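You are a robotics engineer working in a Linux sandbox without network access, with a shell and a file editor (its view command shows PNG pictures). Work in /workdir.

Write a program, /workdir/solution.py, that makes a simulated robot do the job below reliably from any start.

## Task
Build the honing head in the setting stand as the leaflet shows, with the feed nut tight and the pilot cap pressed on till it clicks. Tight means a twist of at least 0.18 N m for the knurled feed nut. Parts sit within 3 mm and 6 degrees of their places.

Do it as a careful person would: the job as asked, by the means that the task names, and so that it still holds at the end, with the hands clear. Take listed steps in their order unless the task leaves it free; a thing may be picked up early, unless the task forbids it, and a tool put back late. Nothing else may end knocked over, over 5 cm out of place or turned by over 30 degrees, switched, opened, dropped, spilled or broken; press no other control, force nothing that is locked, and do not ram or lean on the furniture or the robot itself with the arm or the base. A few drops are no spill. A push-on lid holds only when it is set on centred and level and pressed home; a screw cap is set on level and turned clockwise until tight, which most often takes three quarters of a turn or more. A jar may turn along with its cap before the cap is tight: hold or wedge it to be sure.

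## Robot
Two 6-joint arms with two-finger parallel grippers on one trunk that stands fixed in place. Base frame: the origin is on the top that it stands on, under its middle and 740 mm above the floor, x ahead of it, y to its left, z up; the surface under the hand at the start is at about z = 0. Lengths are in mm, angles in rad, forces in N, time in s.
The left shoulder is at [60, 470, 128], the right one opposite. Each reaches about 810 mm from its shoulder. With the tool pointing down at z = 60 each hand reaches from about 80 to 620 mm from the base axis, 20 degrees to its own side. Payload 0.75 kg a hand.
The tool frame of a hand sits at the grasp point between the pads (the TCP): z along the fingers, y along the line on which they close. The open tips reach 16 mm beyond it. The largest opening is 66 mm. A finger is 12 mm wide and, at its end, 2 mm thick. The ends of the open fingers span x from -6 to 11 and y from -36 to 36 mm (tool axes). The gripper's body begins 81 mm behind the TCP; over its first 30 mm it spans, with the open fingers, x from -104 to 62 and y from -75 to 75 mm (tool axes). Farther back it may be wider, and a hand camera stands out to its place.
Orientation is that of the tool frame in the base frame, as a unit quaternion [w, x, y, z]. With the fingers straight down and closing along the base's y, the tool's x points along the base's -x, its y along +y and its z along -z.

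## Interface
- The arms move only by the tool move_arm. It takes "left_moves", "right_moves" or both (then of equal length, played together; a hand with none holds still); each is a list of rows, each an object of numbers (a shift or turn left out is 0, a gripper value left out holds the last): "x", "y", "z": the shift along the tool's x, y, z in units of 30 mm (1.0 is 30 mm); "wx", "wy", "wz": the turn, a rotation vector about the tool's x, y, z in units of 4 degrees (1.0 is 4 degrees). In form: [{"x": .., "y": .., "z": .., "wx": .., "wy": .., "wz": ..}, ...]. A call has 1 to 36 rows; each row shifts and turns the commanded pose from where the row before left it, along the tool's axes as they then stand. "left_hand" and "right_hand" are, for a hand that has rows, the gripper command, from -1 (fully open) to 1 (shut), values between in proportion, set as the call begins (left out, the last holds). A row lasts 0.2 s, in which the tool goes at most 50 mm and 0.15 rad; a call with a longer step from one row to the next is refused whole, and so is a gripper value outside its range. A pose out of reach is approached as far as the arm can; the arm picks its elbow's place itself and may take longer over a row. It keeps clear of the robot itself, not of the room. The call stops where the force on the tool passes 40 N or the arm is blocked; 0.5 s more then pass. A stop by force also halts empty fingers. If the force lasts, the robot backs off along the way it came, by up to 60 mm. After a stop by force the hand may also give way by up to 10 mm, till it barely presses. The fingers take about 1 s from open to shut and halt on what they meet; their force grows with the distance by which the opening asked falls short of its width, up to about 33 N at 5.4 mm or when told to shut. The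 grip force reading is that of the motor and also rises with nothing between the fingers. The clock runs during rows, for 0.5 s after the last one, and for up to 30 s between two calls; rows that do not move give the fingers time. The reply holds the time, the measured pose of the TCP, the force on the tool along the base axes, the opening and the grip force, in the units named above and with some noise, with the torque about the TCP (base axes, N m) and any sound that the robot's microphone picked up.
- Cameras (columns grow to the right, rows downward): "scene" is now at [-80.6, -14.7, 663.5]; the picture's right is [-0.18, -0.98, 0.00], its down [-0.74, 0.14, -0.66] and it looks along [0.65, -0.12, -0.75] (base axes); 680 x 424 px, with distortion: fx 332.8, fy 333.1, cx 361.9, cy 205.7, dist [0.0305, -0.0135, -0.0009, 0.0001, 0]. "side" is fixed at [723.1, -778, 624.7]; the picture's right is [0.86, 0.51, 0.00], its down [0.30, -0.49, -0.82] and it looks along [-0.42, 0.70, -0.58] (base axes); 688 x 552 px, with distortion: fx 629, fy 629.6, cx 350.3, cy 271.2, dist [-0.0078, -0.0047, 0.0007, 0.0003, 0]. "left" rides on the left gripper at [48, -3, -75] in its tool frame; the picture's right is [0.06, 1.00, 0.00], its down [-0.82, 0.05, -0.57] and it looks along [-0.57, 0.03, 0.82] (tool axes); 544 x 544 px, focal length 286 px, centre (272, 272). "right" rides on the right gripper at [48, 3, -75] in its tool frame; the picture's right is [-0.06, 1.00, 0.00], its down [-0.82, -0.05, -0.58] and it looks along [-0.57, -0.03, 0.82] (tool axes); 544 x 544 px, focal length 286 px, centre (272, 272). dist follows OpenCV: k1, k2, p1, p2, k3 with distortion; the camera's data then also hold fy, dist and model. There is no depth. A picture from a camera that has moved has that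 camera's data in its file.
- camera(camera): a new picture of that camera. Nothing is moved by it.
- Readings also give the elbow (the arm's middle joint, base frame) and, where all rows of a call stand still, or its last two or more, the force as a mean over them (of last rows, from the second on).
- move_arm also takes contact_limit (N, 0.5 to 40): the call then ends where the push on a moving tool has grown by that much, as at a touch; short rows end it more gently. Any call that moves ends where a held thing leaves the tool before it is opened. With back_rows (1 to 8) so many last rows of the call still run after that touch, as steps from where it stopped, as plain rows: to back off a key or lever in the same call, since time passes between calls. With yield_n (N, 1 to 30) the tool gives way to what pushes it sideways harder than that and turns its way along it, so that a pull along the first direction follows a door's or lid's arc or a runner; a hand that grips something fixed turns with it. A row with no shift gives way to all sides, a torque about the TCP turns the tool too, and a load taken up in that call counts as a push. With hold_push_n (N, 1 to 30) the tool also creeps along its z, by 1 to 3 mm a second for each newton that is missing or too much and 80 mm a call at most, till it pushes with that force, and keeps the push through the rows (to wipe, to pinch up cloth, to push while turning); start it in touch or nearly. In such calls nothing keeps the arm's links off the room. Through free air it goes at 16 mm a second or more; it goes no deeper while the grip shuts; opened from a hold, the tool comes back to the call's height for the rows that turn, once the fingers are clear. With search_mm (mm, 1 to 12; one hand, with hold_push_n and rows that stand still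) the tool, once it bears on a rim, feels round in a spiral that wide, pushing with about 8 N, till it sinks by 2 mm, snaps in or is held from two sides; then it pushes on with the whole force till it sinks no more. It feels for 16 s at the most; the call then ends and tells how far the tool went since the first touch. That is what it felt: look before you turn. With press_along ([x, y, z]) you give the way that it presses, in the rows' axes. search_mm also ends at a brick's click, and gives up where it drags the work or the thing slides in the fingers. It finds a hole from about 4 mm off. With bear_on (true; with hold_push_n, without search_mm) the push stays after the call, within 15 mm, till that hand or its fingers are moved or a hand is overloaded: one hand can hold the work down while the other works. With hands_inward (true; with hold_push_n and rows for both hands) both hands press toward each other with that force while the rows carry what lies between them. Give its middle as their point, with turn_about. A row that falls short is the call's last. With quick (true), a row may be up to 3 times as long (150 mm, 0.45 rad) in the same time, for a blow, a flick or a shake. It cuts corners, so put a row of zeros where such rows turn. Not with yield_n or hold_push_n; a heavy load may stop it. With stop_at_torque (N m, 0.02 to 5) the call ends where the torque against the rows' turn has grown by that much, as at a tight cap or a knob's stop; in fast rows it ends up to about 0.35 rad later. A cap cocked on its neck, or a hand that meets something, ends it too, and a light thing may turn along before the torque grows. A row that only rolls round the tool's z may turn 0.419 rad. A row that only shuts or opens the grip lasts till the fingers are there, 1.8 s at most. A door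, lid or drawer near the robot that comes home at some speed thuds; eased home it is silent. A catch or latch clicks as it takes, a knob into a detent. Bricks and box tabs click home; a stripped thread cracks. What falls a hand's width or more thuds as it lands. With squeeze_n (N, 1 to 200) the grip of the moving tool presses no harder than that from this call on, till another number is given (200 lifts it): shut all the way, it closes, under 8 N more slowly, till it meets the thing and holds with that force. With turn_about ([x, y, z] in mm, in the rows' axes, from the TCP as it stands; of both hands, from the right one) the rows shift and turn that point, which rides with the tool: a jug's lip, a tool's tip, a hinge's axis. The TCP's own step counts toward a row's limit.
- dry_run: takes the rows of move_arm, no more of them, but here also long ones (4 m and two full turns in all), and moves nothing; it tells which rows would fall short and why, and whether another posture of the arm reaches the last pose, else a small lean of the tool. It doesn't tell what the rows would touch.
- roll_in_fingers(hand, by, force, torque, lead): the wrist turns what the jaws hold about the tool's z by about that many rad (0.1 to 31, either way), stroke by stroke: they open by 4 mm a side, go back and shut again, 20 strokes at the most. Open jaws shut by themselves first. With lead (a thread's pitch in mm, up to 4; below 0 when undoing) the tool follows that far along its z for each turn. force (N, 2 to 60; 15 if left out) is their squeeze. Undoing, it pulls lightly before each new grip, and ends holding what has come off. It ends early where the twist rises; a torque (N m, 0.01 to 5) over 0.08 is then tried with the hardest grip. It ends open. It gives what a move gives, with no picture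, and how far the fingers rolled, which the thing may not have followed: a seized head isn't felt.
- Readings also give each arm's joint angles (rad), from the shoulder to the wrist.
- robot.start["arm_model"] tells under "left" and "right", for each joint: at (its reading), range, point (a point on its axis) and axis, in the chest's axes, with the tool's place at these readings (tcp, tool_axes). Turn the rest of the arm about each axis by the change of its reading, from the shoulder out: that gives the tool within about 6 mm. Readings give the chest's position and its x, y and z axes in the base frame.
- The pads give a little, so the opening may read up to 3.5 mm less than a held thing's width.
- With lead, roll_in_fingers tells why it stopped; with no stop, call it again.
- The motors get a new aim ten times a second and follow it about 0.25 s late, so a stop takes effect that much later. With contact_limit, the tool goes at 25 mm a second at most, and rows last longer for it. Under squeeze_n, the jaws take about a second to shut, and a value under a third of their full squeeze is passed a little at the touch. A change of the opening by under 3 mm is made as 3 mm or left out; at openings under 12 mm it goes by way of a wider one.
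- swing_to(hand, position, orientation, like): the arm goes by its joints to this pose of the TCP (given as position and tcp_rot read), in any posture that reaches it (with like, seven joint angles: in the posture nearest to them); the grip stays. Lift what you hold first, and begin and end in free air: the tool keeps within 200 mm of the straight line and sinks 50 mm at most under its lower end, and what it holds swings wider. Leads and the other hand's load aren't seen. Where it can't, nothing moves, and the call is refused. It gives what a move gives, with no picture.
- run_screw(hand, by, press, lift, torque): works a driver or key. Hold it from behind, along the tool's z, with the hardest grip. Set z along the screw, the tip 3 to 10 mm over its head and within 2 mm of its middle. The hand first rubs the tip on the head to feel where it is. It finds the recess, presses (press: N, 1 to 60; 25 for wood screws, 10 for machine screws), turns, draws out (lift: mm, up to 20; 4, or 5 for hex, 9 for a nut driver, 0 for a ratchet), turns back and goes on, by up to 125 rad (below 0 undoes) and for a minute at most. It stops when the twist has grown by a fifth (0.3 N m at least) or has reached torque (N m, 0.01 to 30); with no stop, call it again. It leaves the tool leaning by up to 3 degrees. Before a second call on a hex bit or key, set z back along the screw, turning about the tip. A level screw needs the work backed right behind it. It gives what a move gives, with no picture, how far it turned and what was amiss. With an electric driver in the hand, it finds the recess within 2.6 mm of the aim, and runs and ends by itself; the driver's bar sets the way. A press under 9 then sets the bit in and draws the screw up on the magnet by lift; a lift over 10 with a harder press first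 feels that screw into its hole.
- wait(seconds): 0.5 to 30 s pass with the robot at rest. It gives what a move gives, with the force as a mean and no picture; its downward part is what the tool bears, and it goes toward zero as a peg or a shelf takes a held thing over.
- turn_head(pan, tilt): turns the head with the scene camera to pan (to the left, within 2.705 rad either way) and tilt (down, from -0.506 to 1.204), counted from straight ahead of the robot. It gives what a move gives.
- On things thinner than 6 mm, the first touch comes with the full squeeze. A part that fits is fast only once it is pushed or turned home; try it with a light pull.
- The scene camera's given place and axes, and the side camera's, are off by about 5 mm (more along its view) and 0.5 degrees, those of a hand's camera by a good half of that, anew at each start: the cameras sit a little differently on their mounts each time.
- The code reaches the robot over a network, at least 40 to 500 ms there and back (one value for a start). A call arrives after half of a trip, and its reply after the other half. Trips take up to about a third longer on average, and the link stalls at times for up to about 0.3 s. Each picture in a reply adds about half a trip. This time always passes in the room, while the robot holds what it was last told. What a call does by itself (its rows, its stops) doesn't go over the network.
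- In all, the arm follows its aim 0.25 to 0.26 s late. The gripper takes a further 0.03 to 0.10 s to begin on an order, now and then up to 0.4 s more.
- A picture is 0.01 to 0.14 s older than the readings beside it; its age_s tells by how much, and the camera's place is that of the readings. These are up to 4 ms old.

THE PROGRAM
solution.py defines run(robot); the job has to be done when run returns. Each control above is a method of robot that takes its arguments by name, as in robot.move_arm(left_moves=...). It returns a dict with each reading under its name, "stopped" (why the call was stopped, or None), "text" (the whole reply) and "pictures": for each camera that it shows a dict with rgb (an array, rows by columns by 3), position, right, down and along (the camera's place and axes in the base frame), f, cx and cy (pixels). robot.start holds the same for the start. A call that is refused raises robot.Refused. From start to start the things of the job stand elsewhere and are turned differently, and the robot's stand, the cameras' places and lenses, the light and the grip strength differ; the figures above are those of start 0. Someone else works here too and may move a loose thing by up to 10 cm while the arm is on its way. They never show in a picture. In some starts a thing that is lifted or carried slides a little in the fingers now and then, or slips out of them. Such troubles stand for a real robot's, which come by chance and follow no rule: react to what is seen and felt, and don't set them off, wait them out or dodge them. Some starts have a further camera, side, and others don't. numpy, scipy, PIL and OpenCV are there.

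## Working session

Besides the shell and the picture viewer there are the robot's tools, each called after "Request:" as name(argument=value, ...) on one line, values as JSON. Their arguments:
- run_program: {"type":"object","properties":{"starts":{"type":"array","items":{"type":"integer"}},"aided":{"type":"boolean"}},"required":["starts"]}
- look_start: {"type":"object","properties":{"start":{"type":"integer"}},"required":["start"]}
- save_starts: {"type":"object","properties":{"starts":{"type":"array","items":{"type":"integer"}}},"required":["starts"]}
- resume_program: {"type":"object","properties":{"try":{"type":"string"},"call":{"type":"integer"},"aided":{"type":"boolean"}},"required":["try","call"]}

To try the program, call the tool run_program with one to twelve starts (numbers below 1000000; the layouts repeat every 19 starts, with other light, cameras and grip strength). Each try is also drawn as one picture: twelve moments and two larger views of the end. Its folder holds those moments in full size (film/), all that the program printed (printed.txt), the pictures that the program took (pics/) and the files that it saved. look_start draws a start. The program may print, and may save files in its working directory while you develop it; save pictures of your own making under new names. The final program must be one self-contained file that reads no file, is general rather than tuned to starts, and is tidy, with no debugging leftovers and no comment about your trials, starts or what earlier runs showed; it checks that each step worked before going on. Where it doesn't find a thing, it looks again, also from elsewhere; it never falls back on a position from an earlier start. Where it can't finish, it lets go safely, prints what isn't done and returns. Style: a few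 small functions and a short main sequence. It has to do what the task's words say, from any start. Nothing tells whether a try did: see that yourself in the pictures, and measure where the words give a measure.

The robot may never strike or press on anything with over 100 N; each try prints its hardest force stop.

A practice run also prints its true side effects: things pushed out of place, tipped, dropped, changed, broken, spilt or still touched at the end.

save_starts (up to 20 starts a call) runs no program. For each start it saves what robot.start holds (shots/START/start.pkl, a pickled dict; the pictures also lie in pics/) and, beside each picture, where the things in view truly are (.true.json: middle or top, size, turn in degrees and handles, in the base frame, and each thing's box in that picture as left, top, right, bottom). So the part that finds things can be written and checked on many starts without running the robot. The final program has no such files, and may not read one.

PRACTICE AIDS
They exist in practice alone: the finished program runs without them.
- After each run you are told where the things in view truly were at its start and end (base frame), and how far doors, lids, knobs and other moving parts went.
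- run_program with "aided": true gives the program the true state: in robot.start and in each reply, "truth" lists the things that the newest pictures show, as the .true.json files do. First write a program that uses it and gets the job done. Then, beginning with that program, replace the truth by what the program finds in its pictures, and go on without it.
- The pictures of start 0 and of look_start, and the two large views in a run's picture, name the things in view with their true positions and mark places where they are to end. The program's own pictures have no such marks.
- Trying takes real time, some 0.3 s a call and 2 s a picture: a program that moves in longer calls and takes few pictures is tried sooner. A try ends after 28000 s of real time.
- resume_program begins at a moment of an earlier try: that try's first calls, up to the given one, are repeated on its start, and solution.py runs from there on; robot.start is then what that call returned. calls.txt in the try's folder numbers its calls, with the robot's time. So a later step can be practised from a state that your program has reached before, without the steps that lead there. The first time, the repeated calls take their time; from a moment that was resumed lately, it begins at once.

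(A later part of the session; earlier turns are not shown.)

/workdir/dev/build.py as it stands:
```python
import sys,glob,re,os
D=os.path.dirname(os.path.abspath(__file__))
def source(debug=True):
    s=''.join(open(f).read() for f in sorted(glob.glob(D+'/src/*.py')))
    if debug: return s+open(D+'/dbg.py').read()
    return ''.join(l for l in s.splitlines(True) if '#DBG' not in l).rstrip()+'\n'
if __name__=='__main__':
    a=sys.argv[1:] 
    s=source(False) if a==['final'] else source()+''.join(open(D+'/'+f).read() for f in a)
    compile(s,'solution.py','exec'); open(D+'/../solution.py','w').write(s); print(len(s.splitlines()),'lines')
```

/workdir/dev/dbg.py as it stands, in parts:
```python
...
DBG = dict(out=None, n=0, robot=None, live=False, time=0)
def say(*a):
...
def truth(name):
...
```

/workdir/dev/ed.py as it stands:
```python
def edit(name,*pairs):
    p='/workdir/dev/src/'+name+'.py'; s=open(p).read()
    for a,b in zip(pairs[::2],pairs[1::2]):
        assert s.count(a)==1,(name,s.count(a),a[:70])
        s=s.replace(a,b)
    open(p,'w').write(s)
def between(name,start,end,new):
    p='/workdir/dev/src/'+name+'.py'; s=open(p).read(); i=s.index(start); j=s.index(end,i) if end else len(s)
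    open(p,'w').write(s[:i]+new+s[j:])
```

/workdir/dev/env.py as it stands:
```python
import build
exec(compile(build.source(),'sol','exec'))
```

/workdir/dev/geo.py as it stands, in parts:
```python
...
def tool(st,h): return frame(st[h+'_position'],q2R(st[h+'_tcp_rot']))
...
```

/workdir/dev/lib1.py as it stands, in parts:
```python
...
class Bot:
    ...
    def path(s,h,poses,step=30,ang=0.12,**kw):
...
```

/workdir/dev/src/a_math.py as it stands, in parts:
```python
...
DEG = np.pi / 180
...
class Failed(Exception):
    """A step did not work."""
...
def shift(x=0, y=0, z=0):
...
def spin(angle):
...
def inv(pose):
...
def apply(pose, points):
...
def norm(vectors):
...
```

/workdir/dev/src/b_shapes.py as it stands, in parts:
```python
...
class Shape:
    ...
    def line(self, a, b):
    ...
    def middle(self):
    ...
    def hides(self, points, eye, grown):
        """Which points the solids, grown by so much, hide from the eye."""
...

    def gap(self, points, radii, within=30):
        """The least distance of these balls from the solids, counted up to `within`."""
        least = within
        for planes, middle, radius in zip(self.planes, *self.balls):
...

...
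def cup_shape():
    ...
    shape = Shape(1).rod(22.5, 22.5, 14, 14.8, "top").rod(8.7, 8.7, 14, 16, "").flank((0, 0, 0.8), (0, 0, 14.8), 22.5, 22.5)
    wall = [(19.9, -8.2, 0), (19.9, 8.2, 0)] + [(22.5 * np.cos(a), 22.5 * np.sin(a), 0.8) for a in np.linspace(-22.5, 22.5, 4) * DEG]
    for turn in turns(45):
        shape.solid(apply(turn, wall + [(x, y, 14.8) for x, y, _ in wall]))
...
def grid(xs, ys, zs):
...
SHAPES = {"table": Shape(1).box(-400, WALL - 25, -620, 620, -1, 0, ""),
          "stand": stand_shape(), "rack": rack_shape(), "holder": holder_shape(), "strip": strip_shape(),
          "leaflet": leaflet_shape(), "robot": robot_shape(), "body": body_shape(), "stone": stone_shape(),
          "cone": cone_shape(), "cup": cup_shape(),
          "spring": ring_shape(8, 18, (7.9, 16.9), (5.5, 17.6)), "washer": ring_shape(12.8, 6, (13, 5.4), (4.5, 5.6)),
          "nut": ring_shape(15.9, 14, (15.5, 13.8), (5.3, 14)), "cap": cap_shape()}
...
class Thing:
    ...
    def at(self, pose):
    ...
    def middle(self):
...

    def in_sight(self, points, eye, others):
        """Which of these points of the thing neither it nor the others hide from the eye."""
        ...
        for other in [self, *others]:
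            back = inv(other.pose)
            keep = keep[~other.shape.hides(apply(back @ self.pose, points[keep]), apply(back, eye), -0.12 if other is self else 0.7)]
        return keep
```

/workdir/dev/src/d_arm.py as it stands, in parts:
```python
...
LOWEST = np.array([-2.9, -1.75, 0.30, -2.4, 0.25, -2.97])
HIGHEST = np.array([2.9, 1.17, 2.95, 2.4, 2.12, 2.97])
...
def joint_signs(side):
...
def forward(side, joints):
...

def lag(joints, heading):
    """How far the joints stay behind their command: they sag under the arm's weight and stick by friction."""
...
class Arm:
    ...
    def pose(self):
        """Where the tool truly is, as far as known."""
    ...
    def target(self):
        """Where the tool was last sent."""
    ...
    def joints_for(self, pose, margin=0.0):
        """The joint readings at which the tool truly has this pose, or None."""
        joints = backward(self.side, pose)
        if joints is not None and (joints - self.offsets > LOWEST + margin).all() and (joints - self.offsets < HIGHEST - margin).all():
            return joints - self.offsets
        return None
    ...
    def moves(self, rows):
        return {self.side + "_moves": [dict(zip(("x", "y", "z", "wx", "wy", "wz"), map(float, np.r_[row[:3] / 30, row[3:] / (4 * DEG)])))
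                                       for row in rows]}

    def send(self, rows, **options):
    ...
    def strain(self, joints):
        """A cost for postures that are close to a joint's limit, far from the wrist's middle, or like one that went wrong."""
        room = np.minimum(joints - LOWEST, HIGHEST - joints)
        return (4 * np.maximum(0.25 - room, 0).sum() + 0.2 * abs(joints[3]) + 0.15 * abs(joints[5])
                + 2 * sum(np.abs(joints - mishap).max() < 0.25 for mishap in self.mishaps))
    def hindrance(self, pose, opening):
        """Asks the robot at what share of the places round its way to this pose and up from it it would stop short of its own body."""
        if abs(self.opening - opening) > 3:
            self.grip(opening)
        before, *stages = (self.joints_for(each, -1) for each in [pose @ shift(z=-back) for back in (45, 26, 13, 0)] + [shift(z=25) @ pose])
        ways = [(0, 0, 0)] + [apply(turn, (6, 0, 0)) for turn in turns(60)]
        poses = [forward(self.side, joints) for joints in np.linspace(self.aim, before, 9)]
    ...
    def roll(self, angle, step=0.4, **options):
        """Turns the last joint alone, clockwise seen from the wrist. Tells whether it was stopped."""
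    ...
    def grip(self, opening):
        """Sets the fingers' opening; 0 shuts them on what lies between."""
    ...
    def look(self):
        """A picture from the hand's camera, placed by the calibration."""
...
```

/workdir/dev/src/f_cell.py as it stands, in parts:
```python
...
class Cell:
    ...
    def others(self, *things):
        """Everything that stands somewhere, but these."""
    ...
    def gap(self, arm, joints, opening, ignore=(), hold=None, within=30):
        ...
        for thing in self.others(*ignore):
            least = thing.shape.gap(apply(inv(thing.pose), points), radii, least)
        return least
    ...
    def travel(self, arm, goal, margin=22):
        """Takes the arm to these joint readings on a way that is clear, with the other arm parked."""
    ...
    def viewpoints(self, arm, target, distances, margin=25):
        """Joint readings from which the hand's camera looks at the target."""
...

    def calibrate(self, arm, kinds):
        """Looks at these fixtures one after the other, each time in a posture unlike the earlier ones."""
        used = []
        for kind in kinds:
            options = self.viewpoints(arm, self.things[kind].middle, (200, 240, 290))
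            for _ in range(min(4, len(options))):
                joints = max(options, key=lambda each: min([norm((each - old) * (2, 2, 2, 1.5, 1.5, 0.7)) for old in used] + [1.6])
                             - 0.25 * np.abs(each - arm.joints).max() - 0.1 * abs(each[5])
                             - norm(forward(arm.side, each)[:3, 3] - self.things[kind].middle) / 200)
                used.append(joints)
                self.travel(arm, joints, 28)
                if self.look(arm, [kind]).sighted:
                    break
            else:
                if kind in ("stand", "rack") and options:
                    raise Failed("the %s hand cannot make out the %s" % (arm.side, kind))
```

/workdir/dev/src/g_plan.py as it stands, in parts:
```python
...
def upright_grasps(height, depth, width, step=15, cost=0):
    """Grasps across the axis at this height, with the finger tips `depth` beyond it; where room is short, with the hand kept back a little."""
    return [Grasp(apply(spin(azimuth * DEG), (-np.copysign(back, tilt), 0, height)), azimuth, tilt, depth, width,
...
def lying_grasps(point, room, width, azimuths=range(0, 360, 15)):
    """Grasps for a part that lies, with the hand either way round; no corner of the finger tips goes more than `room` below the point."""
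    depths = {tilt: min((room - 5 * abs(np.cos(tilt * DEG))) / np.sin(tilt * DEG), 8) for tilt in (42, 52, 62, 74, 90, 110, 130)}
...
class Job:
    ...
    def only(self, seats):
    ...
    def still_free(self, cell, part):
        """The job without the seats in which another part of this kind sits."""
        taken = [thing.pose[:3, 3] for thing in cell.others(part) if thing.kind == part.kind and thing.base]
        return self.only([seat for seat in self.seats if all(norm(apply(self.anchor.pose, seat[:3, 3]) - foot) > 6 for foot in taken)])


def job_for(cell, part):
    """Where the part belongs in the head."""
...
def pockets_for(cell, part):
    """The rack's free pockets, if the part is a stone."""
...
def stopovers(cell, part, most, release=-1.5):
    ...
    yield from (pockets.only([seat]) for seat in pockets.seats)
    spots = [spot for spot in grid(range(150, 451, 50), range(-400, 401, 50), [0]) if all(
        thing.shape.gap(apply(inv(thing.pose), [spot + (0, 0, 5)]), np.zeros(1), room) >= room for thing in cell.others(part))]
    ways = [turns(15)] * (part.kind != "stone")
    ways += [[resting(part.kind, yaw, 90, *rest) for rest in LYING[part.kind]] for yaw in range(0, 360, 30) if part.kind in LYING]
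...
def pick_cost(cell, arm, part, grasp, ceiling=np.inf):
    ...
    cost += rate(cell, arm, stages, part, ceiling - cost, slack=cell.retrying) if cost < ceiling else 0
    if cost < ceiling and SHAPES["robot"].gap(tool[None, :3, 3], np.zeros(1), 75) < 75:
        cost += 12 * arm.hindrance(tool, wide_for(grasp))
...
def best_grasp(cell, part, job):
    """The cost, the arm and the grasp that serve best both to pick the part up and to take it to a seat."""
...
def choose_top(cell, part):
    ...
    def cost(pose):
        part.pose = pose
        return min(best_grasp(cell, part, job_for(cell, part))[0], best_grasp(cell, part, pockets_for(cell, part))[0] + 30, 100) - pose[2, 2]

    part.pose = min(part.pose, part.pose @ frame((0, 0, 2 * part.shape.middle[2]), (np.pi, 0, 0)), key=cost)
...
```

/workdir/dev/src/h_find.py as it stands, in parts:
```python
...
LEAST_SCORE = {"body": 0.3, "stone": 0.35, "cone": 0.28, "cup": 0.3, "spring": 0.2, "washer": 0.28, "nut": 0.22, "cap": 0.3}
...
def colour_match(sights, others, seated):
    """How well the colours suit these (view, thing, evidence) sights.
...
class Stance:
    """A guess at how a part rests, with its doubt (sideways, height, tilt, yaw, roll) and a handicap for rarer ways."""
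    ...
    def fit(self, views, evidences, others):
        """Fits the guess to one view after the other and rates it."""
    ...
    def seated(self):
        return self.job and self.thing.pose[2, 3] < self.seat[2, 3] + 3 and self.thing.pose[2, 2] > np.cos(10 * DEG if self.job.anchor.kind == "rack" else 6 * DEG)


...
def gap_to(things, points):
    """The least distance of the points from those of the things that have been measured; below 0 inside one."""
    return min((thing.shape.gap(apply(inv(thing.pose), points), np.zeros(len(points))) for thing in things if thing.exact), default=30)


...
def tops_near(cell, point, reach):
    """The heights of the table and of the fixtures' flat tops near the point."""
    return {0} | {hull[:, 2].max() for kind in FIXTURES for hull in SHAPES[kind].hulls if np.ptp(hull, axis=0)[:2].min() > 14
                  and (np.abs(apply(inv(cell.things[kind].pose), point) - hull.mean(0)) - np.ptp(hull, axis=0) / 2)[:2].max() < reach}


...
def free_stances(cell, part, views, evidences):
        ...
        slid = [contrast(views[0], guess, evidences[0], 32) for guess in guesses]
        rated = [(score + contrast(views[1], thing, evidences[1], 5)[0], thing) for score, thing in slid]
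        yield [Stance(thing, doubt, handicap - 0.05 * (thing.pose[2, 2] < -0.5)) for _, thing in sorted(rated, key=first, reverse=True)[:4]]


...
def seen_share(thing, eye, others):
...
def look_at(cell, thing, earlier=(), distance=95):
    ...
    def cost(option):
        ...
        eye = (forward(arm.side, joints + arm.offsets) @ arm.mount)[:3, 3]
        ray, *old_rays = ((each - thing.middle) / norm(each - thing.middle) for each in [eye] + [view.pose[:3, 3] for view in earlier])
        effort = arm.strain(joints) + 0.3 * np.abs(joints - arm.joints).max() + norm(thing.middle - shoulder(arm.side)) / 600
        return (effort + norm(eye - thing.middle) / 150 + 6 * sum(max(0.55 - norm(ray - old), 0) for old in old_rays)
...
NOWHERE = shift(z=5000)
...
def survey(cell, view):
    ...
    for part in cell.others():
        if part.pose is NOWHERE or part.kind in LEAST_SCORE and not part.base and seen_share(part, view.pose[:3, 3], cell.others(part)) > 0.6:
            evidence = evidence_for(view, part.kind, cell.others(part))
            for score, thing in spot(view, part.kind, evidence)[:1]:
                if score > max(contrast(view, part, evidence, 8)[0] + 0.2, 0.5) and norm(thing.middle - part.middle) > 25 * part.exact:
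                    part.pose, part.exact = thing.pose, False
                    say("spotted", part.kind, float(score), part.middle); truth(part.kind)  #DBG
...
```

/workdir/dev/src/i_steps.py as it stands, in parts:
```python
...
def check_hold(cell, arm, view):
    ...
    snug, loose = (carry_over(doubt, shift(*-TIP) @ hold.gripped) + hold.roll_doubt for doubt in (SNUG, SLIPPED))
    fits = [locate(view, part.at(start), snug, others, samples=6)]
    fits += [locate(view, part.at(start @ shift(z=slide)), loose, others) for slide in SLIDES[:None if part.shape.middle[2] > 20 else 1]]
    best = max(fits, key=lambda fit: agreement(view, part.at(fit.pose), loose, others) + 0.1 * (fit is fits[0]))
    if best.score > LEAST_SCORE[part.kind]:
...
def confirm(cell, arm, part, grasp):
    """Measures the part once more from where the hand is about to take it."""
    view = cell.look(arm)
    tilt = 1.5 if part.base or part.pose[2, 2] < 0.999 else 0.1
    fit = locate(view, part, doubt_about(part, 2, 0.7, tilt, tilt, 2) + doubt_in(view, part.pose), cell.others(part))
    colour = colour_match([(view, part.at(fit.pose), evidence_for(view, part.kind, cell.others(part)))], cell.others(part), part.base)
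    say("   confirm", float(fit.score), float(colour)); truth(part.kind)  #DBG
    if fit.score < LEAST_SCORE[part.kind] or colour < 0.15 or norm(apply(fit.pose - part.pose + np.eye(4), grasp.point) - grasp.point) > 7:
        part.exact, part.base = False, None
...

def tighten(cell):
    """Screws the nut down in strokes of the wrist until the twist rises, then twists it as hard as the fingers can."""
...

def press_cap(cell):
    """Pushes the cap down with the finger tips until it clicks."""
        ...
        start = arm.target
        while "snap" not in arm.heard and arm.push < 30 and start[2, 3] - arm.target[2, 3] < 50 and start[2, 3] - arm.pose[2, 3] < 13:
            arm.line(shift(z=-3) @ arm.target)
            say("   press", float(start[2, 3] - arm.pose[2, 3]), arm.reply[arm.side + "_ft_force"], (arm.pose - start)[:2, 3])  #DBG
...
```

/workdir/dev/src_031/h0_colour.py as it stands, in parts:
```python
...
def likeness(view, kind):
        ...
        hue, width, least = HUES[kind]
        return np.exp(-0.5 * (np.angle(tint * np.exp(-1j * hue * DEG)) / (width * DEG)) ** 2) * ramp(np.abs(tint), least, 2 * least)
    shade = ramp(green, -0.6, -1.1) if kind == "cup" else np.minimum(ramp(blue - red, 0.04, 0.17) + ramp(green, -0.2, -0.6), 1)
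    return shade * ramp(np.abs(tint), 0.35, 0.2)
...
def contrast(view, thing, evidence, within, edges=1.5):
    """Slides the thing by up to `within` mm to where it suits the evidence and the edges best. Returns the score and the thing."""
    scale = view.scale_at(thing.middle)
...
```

```bash
cd /workdir/dev; cat > /tmp/e.py <<'E'
import sys; sys.path.insert(0,'/workdir/dev')
from ed import *
edit('b_shapes', '''    wall = [(19.9, -8.2, 0), (19.9, 8.2, 0)] + [(22.5 * np.cos(a), 22.5 * np.sin(a), 0.8) for a in np.linspace(-22.5, 22.5, 4) * DEG]
''', '''    wall = [(19.9, -8.2, 0), (19.9, 8.2, 0)] + [apply(spin(angle * DEG), (22.5, 0, 0.8)) for angle in (-22.5, -7.5, 7.5, 22.5)]
''', '''            back = inv(other.pose)
            keep = keep[~other.shape.hides(apply(back @ self.pose, points[keep]), apply(back, eye), -0.12 if other is self else 0.7)]
''', '''            back, grown = inv(other.pose), -0.12 if other is self else 0.7
            keep = keep[~other.shape.hides(apply(back @ self.pose, points[keep]), apply(back, eye), grown)]
''')
edit('d_arm', '''        if joints is not None and (joints - self.offsets > LOWEST + margin).all() and (joints - self.offsets < HIGHEST - margin).all():
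''', '''        if joints is not None and room_in(joints - self.offsets).min() > margin:
''', '''        room = np.minimum(joints - LOWEST, HIGHEST - joints)
        return (4 * np.maximum(0.25 - room, 0).sum()''', '''        return (4 * np.maximum(0.25 - room_in(joints), 0).sum()''',
'''def lag(joints, heading):''', '''def room_in(joints):
    """How far each joint is from its nearer limit."""
    return np.minimum(joints - LOWEST, HIGHEST - joints)


def lag(joints, heading):''',
'''        return {self.side + "_moves": [dict(zip(("x", "y", "z", "wx", "wy", "wz"), map(float, np.r_[row[:3] / 30, row[3:] / (4 * DEG)])))
                                       for row in rows]}
''', '''        names, units = ("x", "y", "z", "wx", "wy", "wz"), np.repeat([30, 4 * DEG], 3)
        return {self.side + "_moves": [dict(zip(names, (row / units).tolist())) for row in rows]}
''',
'''"""Asks the robot at what share of the places round its way to this pose and up from it it would stop short of its own body."""''',
'''"""Asks the robot at what share of the places round the way to and from this pose it would meet its own body."""''',
'''        before, *stages = (self.joints_for(each, -1) for each in [pose @ shift(z=-back) for back in (45, 26, 13, 0)] + [shift(z=25) @ pose])
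''', '''        path = [pose @ shift(z=-back) for back in (45, 26, 13, 0)] + [shift(z=25) @ pose]
        before, *stages = (self.joints_for(each, -1) for each in path)
''')
between('f_cell', '    def calibrate(self, arm, kinds):', None, '''    def calibrate(self, arm, kinds):
        """Looks at these fixtures one after the other, each time in a posture unlike the earlier ones."""
        def merit(joints):
            novelty = min([norm((joints - old) * (2, 2, 2, 1.5, 1.5, 0.7)) for old in used] + [1.6])
            return (novelty - 0.25 * np.abs(joints - arm.joints).max() - 0.1 * abs(joints[5])
                    - norm(forward(arm.side, joints)[:3, 3] - self.things[kind].middle) / 200)

        used = []
        for kind in kinds:
            options = self.viewpoints(arm, self.things[kind].middle, (200, 240, 290))
            for _ in range(min(4, len(options))):
                used.append(max(options, key=merit))
                self.travel(arm, used[-1], 28)
                if self.look(arm, [kind]).sighted:
                    break
            else:
                if kind in ("stand", "rack") and options:
                    raise Failed("the %s hand cannot make out the %s" % (arm.side, kind))
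''')
edit('g_plan', '''"""Grasps across the axis at this height, with the finger tips `depth` beyond it; where room is short, with the hand kept back a little."""''',
'''"""Grasps across the axis at this height, with the finger tips `depth` beyond it; for tight places also a little off it."""''',
'''"""Grasps for a part that lies, with the hand either way round; no corner of the finger tips goes more than `room` below the point."""''',
'''"""Grasps for a part that lies, with the hand either way round and the finger tips at most `room` below the point."""''',
'''        taken = [thing.pose[:3, 3] for thing in cell.others(part) if thing.kind == part.kind and thing.base]
        return self.only([seat for seat in self.seats if all(norm(apply(self.anchor.pose, seat[:3, 3]) - foot) > 6 for foot in taken)])
''', '''        taken = [inv(self.anchor.pose) @ thing.pose for thing in cell.others(part) if thing.kind == part.kind and thing.base]
        return self.only([seat for seat in self.seats if all(norm((seat - pose)[:3, 3]) > 6 for pose in taken)])
''', '''        return min(best_grasp(cell, part, job_for(cell, part))[0], best_grasp(cell, part, pockets_for(cell, part))[0] + 30, 100) - pose[2, 2]
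''', '''        straight, by_pocket = (best_grasp(cell, part, job(cell, part))[0] for job in (job_for, pockets_for))
        return min(straight, by_pocket + 30, 100) - pose[2, 2]
''')
edit('h0_colour', '''        return np.exp(-0.5 * (np.angle(tint * np.exp(-1j * hue * DEG)) / (width * DEG)) ** 2) * ramp(np.abs(tint), least, 2 * least)
''', '''        off_hue = np.angle(tint * np.exp(-1j * hue * DEG)) / (width * DEG)
        return np.exp(-0.5 * off_hue ** 2) * ramp(np.abs(tint), least, 2 * least)
''', '''"""Slides the thing by up to `within` mm to where it suits the evidence and the edges best. Returns the score and the thing."""''',
'''"""The best score for the evidence and the edges that the thing gets when slid by up to `within` mm, and the slid thing."""''')
edit('h_find', '''        return self.job and self.thing.pose[2, 3] < self.seat[2, 3] + 3 and self.thing.pose[2, 2] > np.cos(10 * DEG if self.job.anchor.kind == "rack" else 6 * DEG)
''', '''        lean = 10 if self.job and self.job.anchor.kind == "rack" else 6
        return self.job and self.thing.pose[2, 3] < self.seat[2, 3] + 3 and self.thing.pose[2, 2] > np.cos(lean * DEG)
''', '''    return min((thing.shape.gap(apply(inv(thing.pose), points), np.zeros(len(points))) for thing in things if thing.exact), default=30)
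''', '''    return min((thing.gap(points) for thing in things if thing.exact), default=30)
''', '''    return {0} | {hull[:, 2].max() for kind in FIXTURES for hull in SHAPES[kind].hulls if np.ptp(hull, axis=0)[:2].min() > 14
                  and (np.abs(apply(inv(cell.things[kind].pose), point) - hull.mean(0)) - np.ptp(hull, axis=0) / 2)[:2].max() < reach}
''', '''    solids = [(hull, np.ptp(hull, axis=0), apply(inv(cell.things[kind].pose), point) - hull.mean(0))
              for kind in FIXTURES for hull in SHAPES[kind].hulls]
    return {0} | {hull[:, 2].max() for hull, size, offset in solids
                  if size[:2].min() > 14 and (np.abs(offset) - size / 2)[:2].max() < reach}
''', '''        rated = [(score + contrast(views[1], thing, evidences[1], 5)[0], thing) for score, thing in slid]
        yield [Stance(thing, doubt, handicap - 0.05 * (thing.pose[2, 2] < -0.5)) for _, thing in sorted(rated, key=first, reverse=True)[:4]]
''', '''        slid.sort(key=lambda each: each[0] + contrast(views[1], each[1], evidences[1], 5)[0], reverse=True)
        yield [Stance(thing, doubt, handicap - 0.05 * (thing.pose[2, 2] < -0.5)) for _, thing in slid[:4]]
''', '''        ray, *old_rays = ((each - thing.middle) / norm(each - thing.middle) for each in [eye] + [view.pose[:3, 3] for view in earlier])
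''', '''        rays = np.array([eye] + [view.pose[:3, 3] for view in earlier]) - thing.middle
        ray, *old_rays = rays / norm(rays)[:, None]
''', '''        if part.pose is NOWHERE or part.kind in LEAST_SCORE and not part.base and seen_share(part, view.pose[:3, 3], cell.others(part)) > 0.6:
            evidence = evidence_for(view, part.kind, cell.others(part))
            for score, thing in spot(view, part.kind, evidence)[:1]:
                if score > max(contrast(view, part, evidence, 8)[0] + 0.2, 0.5) and norm(thing.middle - part.middle) > 25 * part.exact:
''', '''        loose, others = part.kind in LEAST_SCORE and not part.base, cell.others(part)
        if part.pose is NOWHERE or loose and seen_share(part, view.pose[:3, 3], others) > 0.6:
            evidence = evidence_for(view, part.kind, others)
            for score, thing in spot(view, part.kind, evidence)[:1]:
                elsewhere = norm(thing.middle - part.middle) > 25 * part.exact
                if elsewhere and score > max(contrast(view, part, evidence, 8)[0] + 0.2, 0.5):
''')
edit('b_shapes', '''    def in_sight(self, points, eye, others):''', '''    def gap(self, points, radii=0, within=30):
        """The least distance of the balls round these points from the thing, counted up to `within`."""
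        return self.shape.gap(apply(inv(self.pose), points), np.broadcast_to(radii, len(points)), within)

    def in_sight(self, points, eye, others):''', '''    def gap(self, points, radii, within=30):
        """The least distance of these balls from the solids, counted up to `within`."""
''', '''    def gap(self, points, radii, within):
''')
edit('f_cell', 'least = thing.shape.gap(apply(inv(thing.pose), points), radii, least)', 'least = thing.gap(points, radii, least)')
edit('g_plan', '''    spots = [spot for spot in grid(range(150, 451, 50), range(-400, 401, 50), [0]) if all(
        thing.shape.gap(apply(inv(thing.pose), [spot + (0, 0, 5)]), np.zeros(1), room) >= room for thing in cell.others(part))]
''', '''    spots = [spot for spot in grid(range(150, 451, 50), range(-400, 401, 50), [0])
             if all(thing.gap([spot + (0, 0, 5)], within=room) >= room for thing in cell.others(part))]
''', '''SHAPES["robot"].gap(tool[None, :3, 3], np.zeros(1), 75) < 75:''', '''cell.things["robot"].gap([tool[:3, 3]], within=75) < 75:''')
edit('i_steps', '''    fits = [locate(view, part.at(start), snug, others, samples=6)]
    fits += [locate(view, part.at(start @ shift(z=slide)), loose, others) for slide in SLIDES[:None if part.shape.middle[2] > 20 else 1]]
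''', '''    slides = SLIDES if part.shape.middle[2] > 20 else [0]
    fits = [locate(view, part.at(start), snug, others, samples=6)]
    fits += [locate(view, part.at(start @ shift(z=slide)), loose, others) for slide in slides]
''', '''    view = cell.look(arm)
    tilt =''', '''    view, others = cell.look(arm), cell.others(part)
    tilt =''', '''doubt_in(view, part.pose), cell.others(part))
    colour = colour_match([(view, part.at(fit.pose), evidence_for(view, part.kind, cell.others(part)))], cell.others(part), part.base)
''', '''doubt_in(view, part.pose), others)
    colour = colour_match([(view, part.at(fit.pose), evidence_for(view, part.kind, others))], others, part.base)
''', '''norm(apply(fit.pose - part.pose + np.eye(4), grasp.point) - grasp.point) > 7:''', '''norm(apply(fit.pose - part.pose, grasp.point)) > 7:''',
'''        while "snap" not in arm.heard and arm.push < 30 and start[2, 3] - arm.target[2, 3] < 50 and start[2, 3] - arm.pose[2, 3] < 13:
''', '''        while "snap" not in arm.heard and arm.push < 30 and (start - arm.target)[2, 3] < 50 and (start - arm.pose)[2, 3] < 13:
''')
between('i_steps', 'def tighten(cell):', 'def press_cap(', '''def take_nut(arm, nut, last_joint, aside):
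    """Turns the last joint to this angle and shuts the finger tips on the nut."""
    arm.roll(last_joint - joint_signs(arm.side)[5] * arm.goal[5])
    aim_tips(arm, apply(nut.pose, (0, 0, 4)), aside, 6, 0.8)
    arm.grip(0)
    if abs(arm.opening - 31) > 2.5:
        raise Failed("the fingers did not close on the nut")


def leave_nut(arm):
    arm.grip(46)
    arm.line(shift(z=10) @ arm.target)


def run_nut_down(arm, nut, body):
    """Gives the nut one stroke of the wrist. Tells whether its twist rose."""
    take_nut(arm, nut, -2.6, 1)
    arm.line(shift(z=-2) @ arm.target)
    start, stopped = arm.joints[5], arm.roll(5.2, stop_at_torque=0.16)
    sunk = joint_signs(arm.side)[5] * (arm.joints[5] - start) * THREAD_PITCH / (2 * np.pi)
    nut.pose = body.pose @ shift(z=max((inv(body.pose) @ nut.pose)[2, 3] - sunk, NUT_SEAT))
    leave_nut(arm)
    return stopped


def twist_nut_hard(arm, nut):
    """Twists the nut as hard as the fingers can. Tells whether it bore the twist that makes it tight."""
    take_nut(arm, nut, 0, 3)
    resisted = arm.roll(0.4, 0.05, stop_at_torque=0.19)
    arm.roll(0.25, 0.08)
    leave_nut(arm)
    return resisted


def tighten(cell):
    """Screws the nut down until it is tight; short of the thread's end it has to be so twice running."""
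    body, nut = cell.things["body"], cell.things["nut"]
    arm, tight_before = hand_over_head(cell, nut, 4, 46), False
    for _ in range(14):
        if run_nut_down(arm, nut, body):
            tight = any(twist_nut_hard(arm, nut) for _ in range(3))
            say("tight", tight, float((inv(body.pose) @ nut.pose)[2, 3]))  #DBG
            if tight and (tight_before or (inv(body.pose) @ nut.pose)[2, 3] < NUT_SEAT + 1):
                nut.pose = body.pose @ shift(z=NUT_SEAT)
                arm.line(shift(z=35) @ arm.target, 12)
                cell.look(arm, ()); truth("nut")  #DBG
                return True
            tight_before = tight
    raise Failed("the nut does not get tight")


''')
E
python3 /tmp/e.py; grep -n "shape.gap\|\.gap(" src/*.py | cut -c1-150; awk 'length>130 && !/#DBG/ {print FILENAME":"FNR": "$0}' src/*.py; OMP_NUM_THREADS=1 timeout 500 python3 u6.py 14 2>&1 | cut -c1-330; OMP_NUM_THREADS=1 python3 y2.py cup 31 | head -4
```

```text
src/b_shapes.py:323:        return self.shape.gap(apply(inv(self.pose), points), np.broadcast_to(radii, len(points)), within)
src/f_cell.py:47:            least = thing.gap(points, radii, least)
src/f_cell.py:53:            return self.gap(arm, joints, arm.opening, hold=arm.hold)
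src/f_cell.py:112:                and self.gap(arm, joints, FULL_OPENING, within=margin) >= margin]
src/g_plan.py:92:             if all(thing.gap([spot + (0, 0, 5)], within=room) >= room for thing in cell.others(part))]
src/g_plan.py:110:        gap = min(gap, cell.gap(arm, joints, opening, [part], within=gap) + slack)
src/g_plan.py:127:    if cost < ceiling and cell.things["robot"].gap([tool[:3, 3]], within=75) < 75:
src/h_find.py:68:    return min((thing.gap(points) for thing in things if thing.exact), default=30)
src/i_steps.py:135:    while (rise < 130 and cell.gap(arm, arm.joints_for(shift(z=rise) @ arm.target, -1), arm.opening, hold=arm.hold) < 15
L14 views sta14 rac52 hol54 sta46 str54 body [14, 1] | bod:l6.2 sto:l1.6 sto:l2.0 sto:l2.4 sto:l2.7 con:r1.8 cup:r2.6 spr:r1.7 was:r6.2 nut:r1.3 cap:r2.2 cpu 29
31_117 0.83 up 0.82 flip 0.67  diff 0.15 
31_117 0.94 up 0.94 flip 0.79  diff 0.14 
31_117 0.87 up 0.87 flip 0.98  diff -0.12 <<<
31_134 0.78 up 0.78 flip 0.55  diff 0.22 Traceback (most recent call last):
  File "/workdir/dev/y2.py", line 22, in <module>
    print(r,m[1],'up %.2f flip %.2f  diff %.2f'%(b(False),b(True),b(False)-b(True)),'<<<' if b(False)-b(True)<0.06 else '',flush=True)
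    ~~~~~^^^^^^^^^^^^^^^^^^^^^^^^^^^^^^^^^^^^^^^^^^^^^^^^^^^^^^^^^^^^^^^^^^^^^^^^^^^^^^^^^^^^^^^^^^^^^^^^^^^^^^^^^^^^^^^^^^^^^^^^^^^^^
BrokenPipeError: [Errno 32] Broken pipe
Exception ignored on flushing sys.stdout:
BrokenPipeError: [Errno 32] Broken pipe
```

```bash
cd /workdir/dev; python3 build.py; cp -r src src_034
```

```text
2032 lines
```

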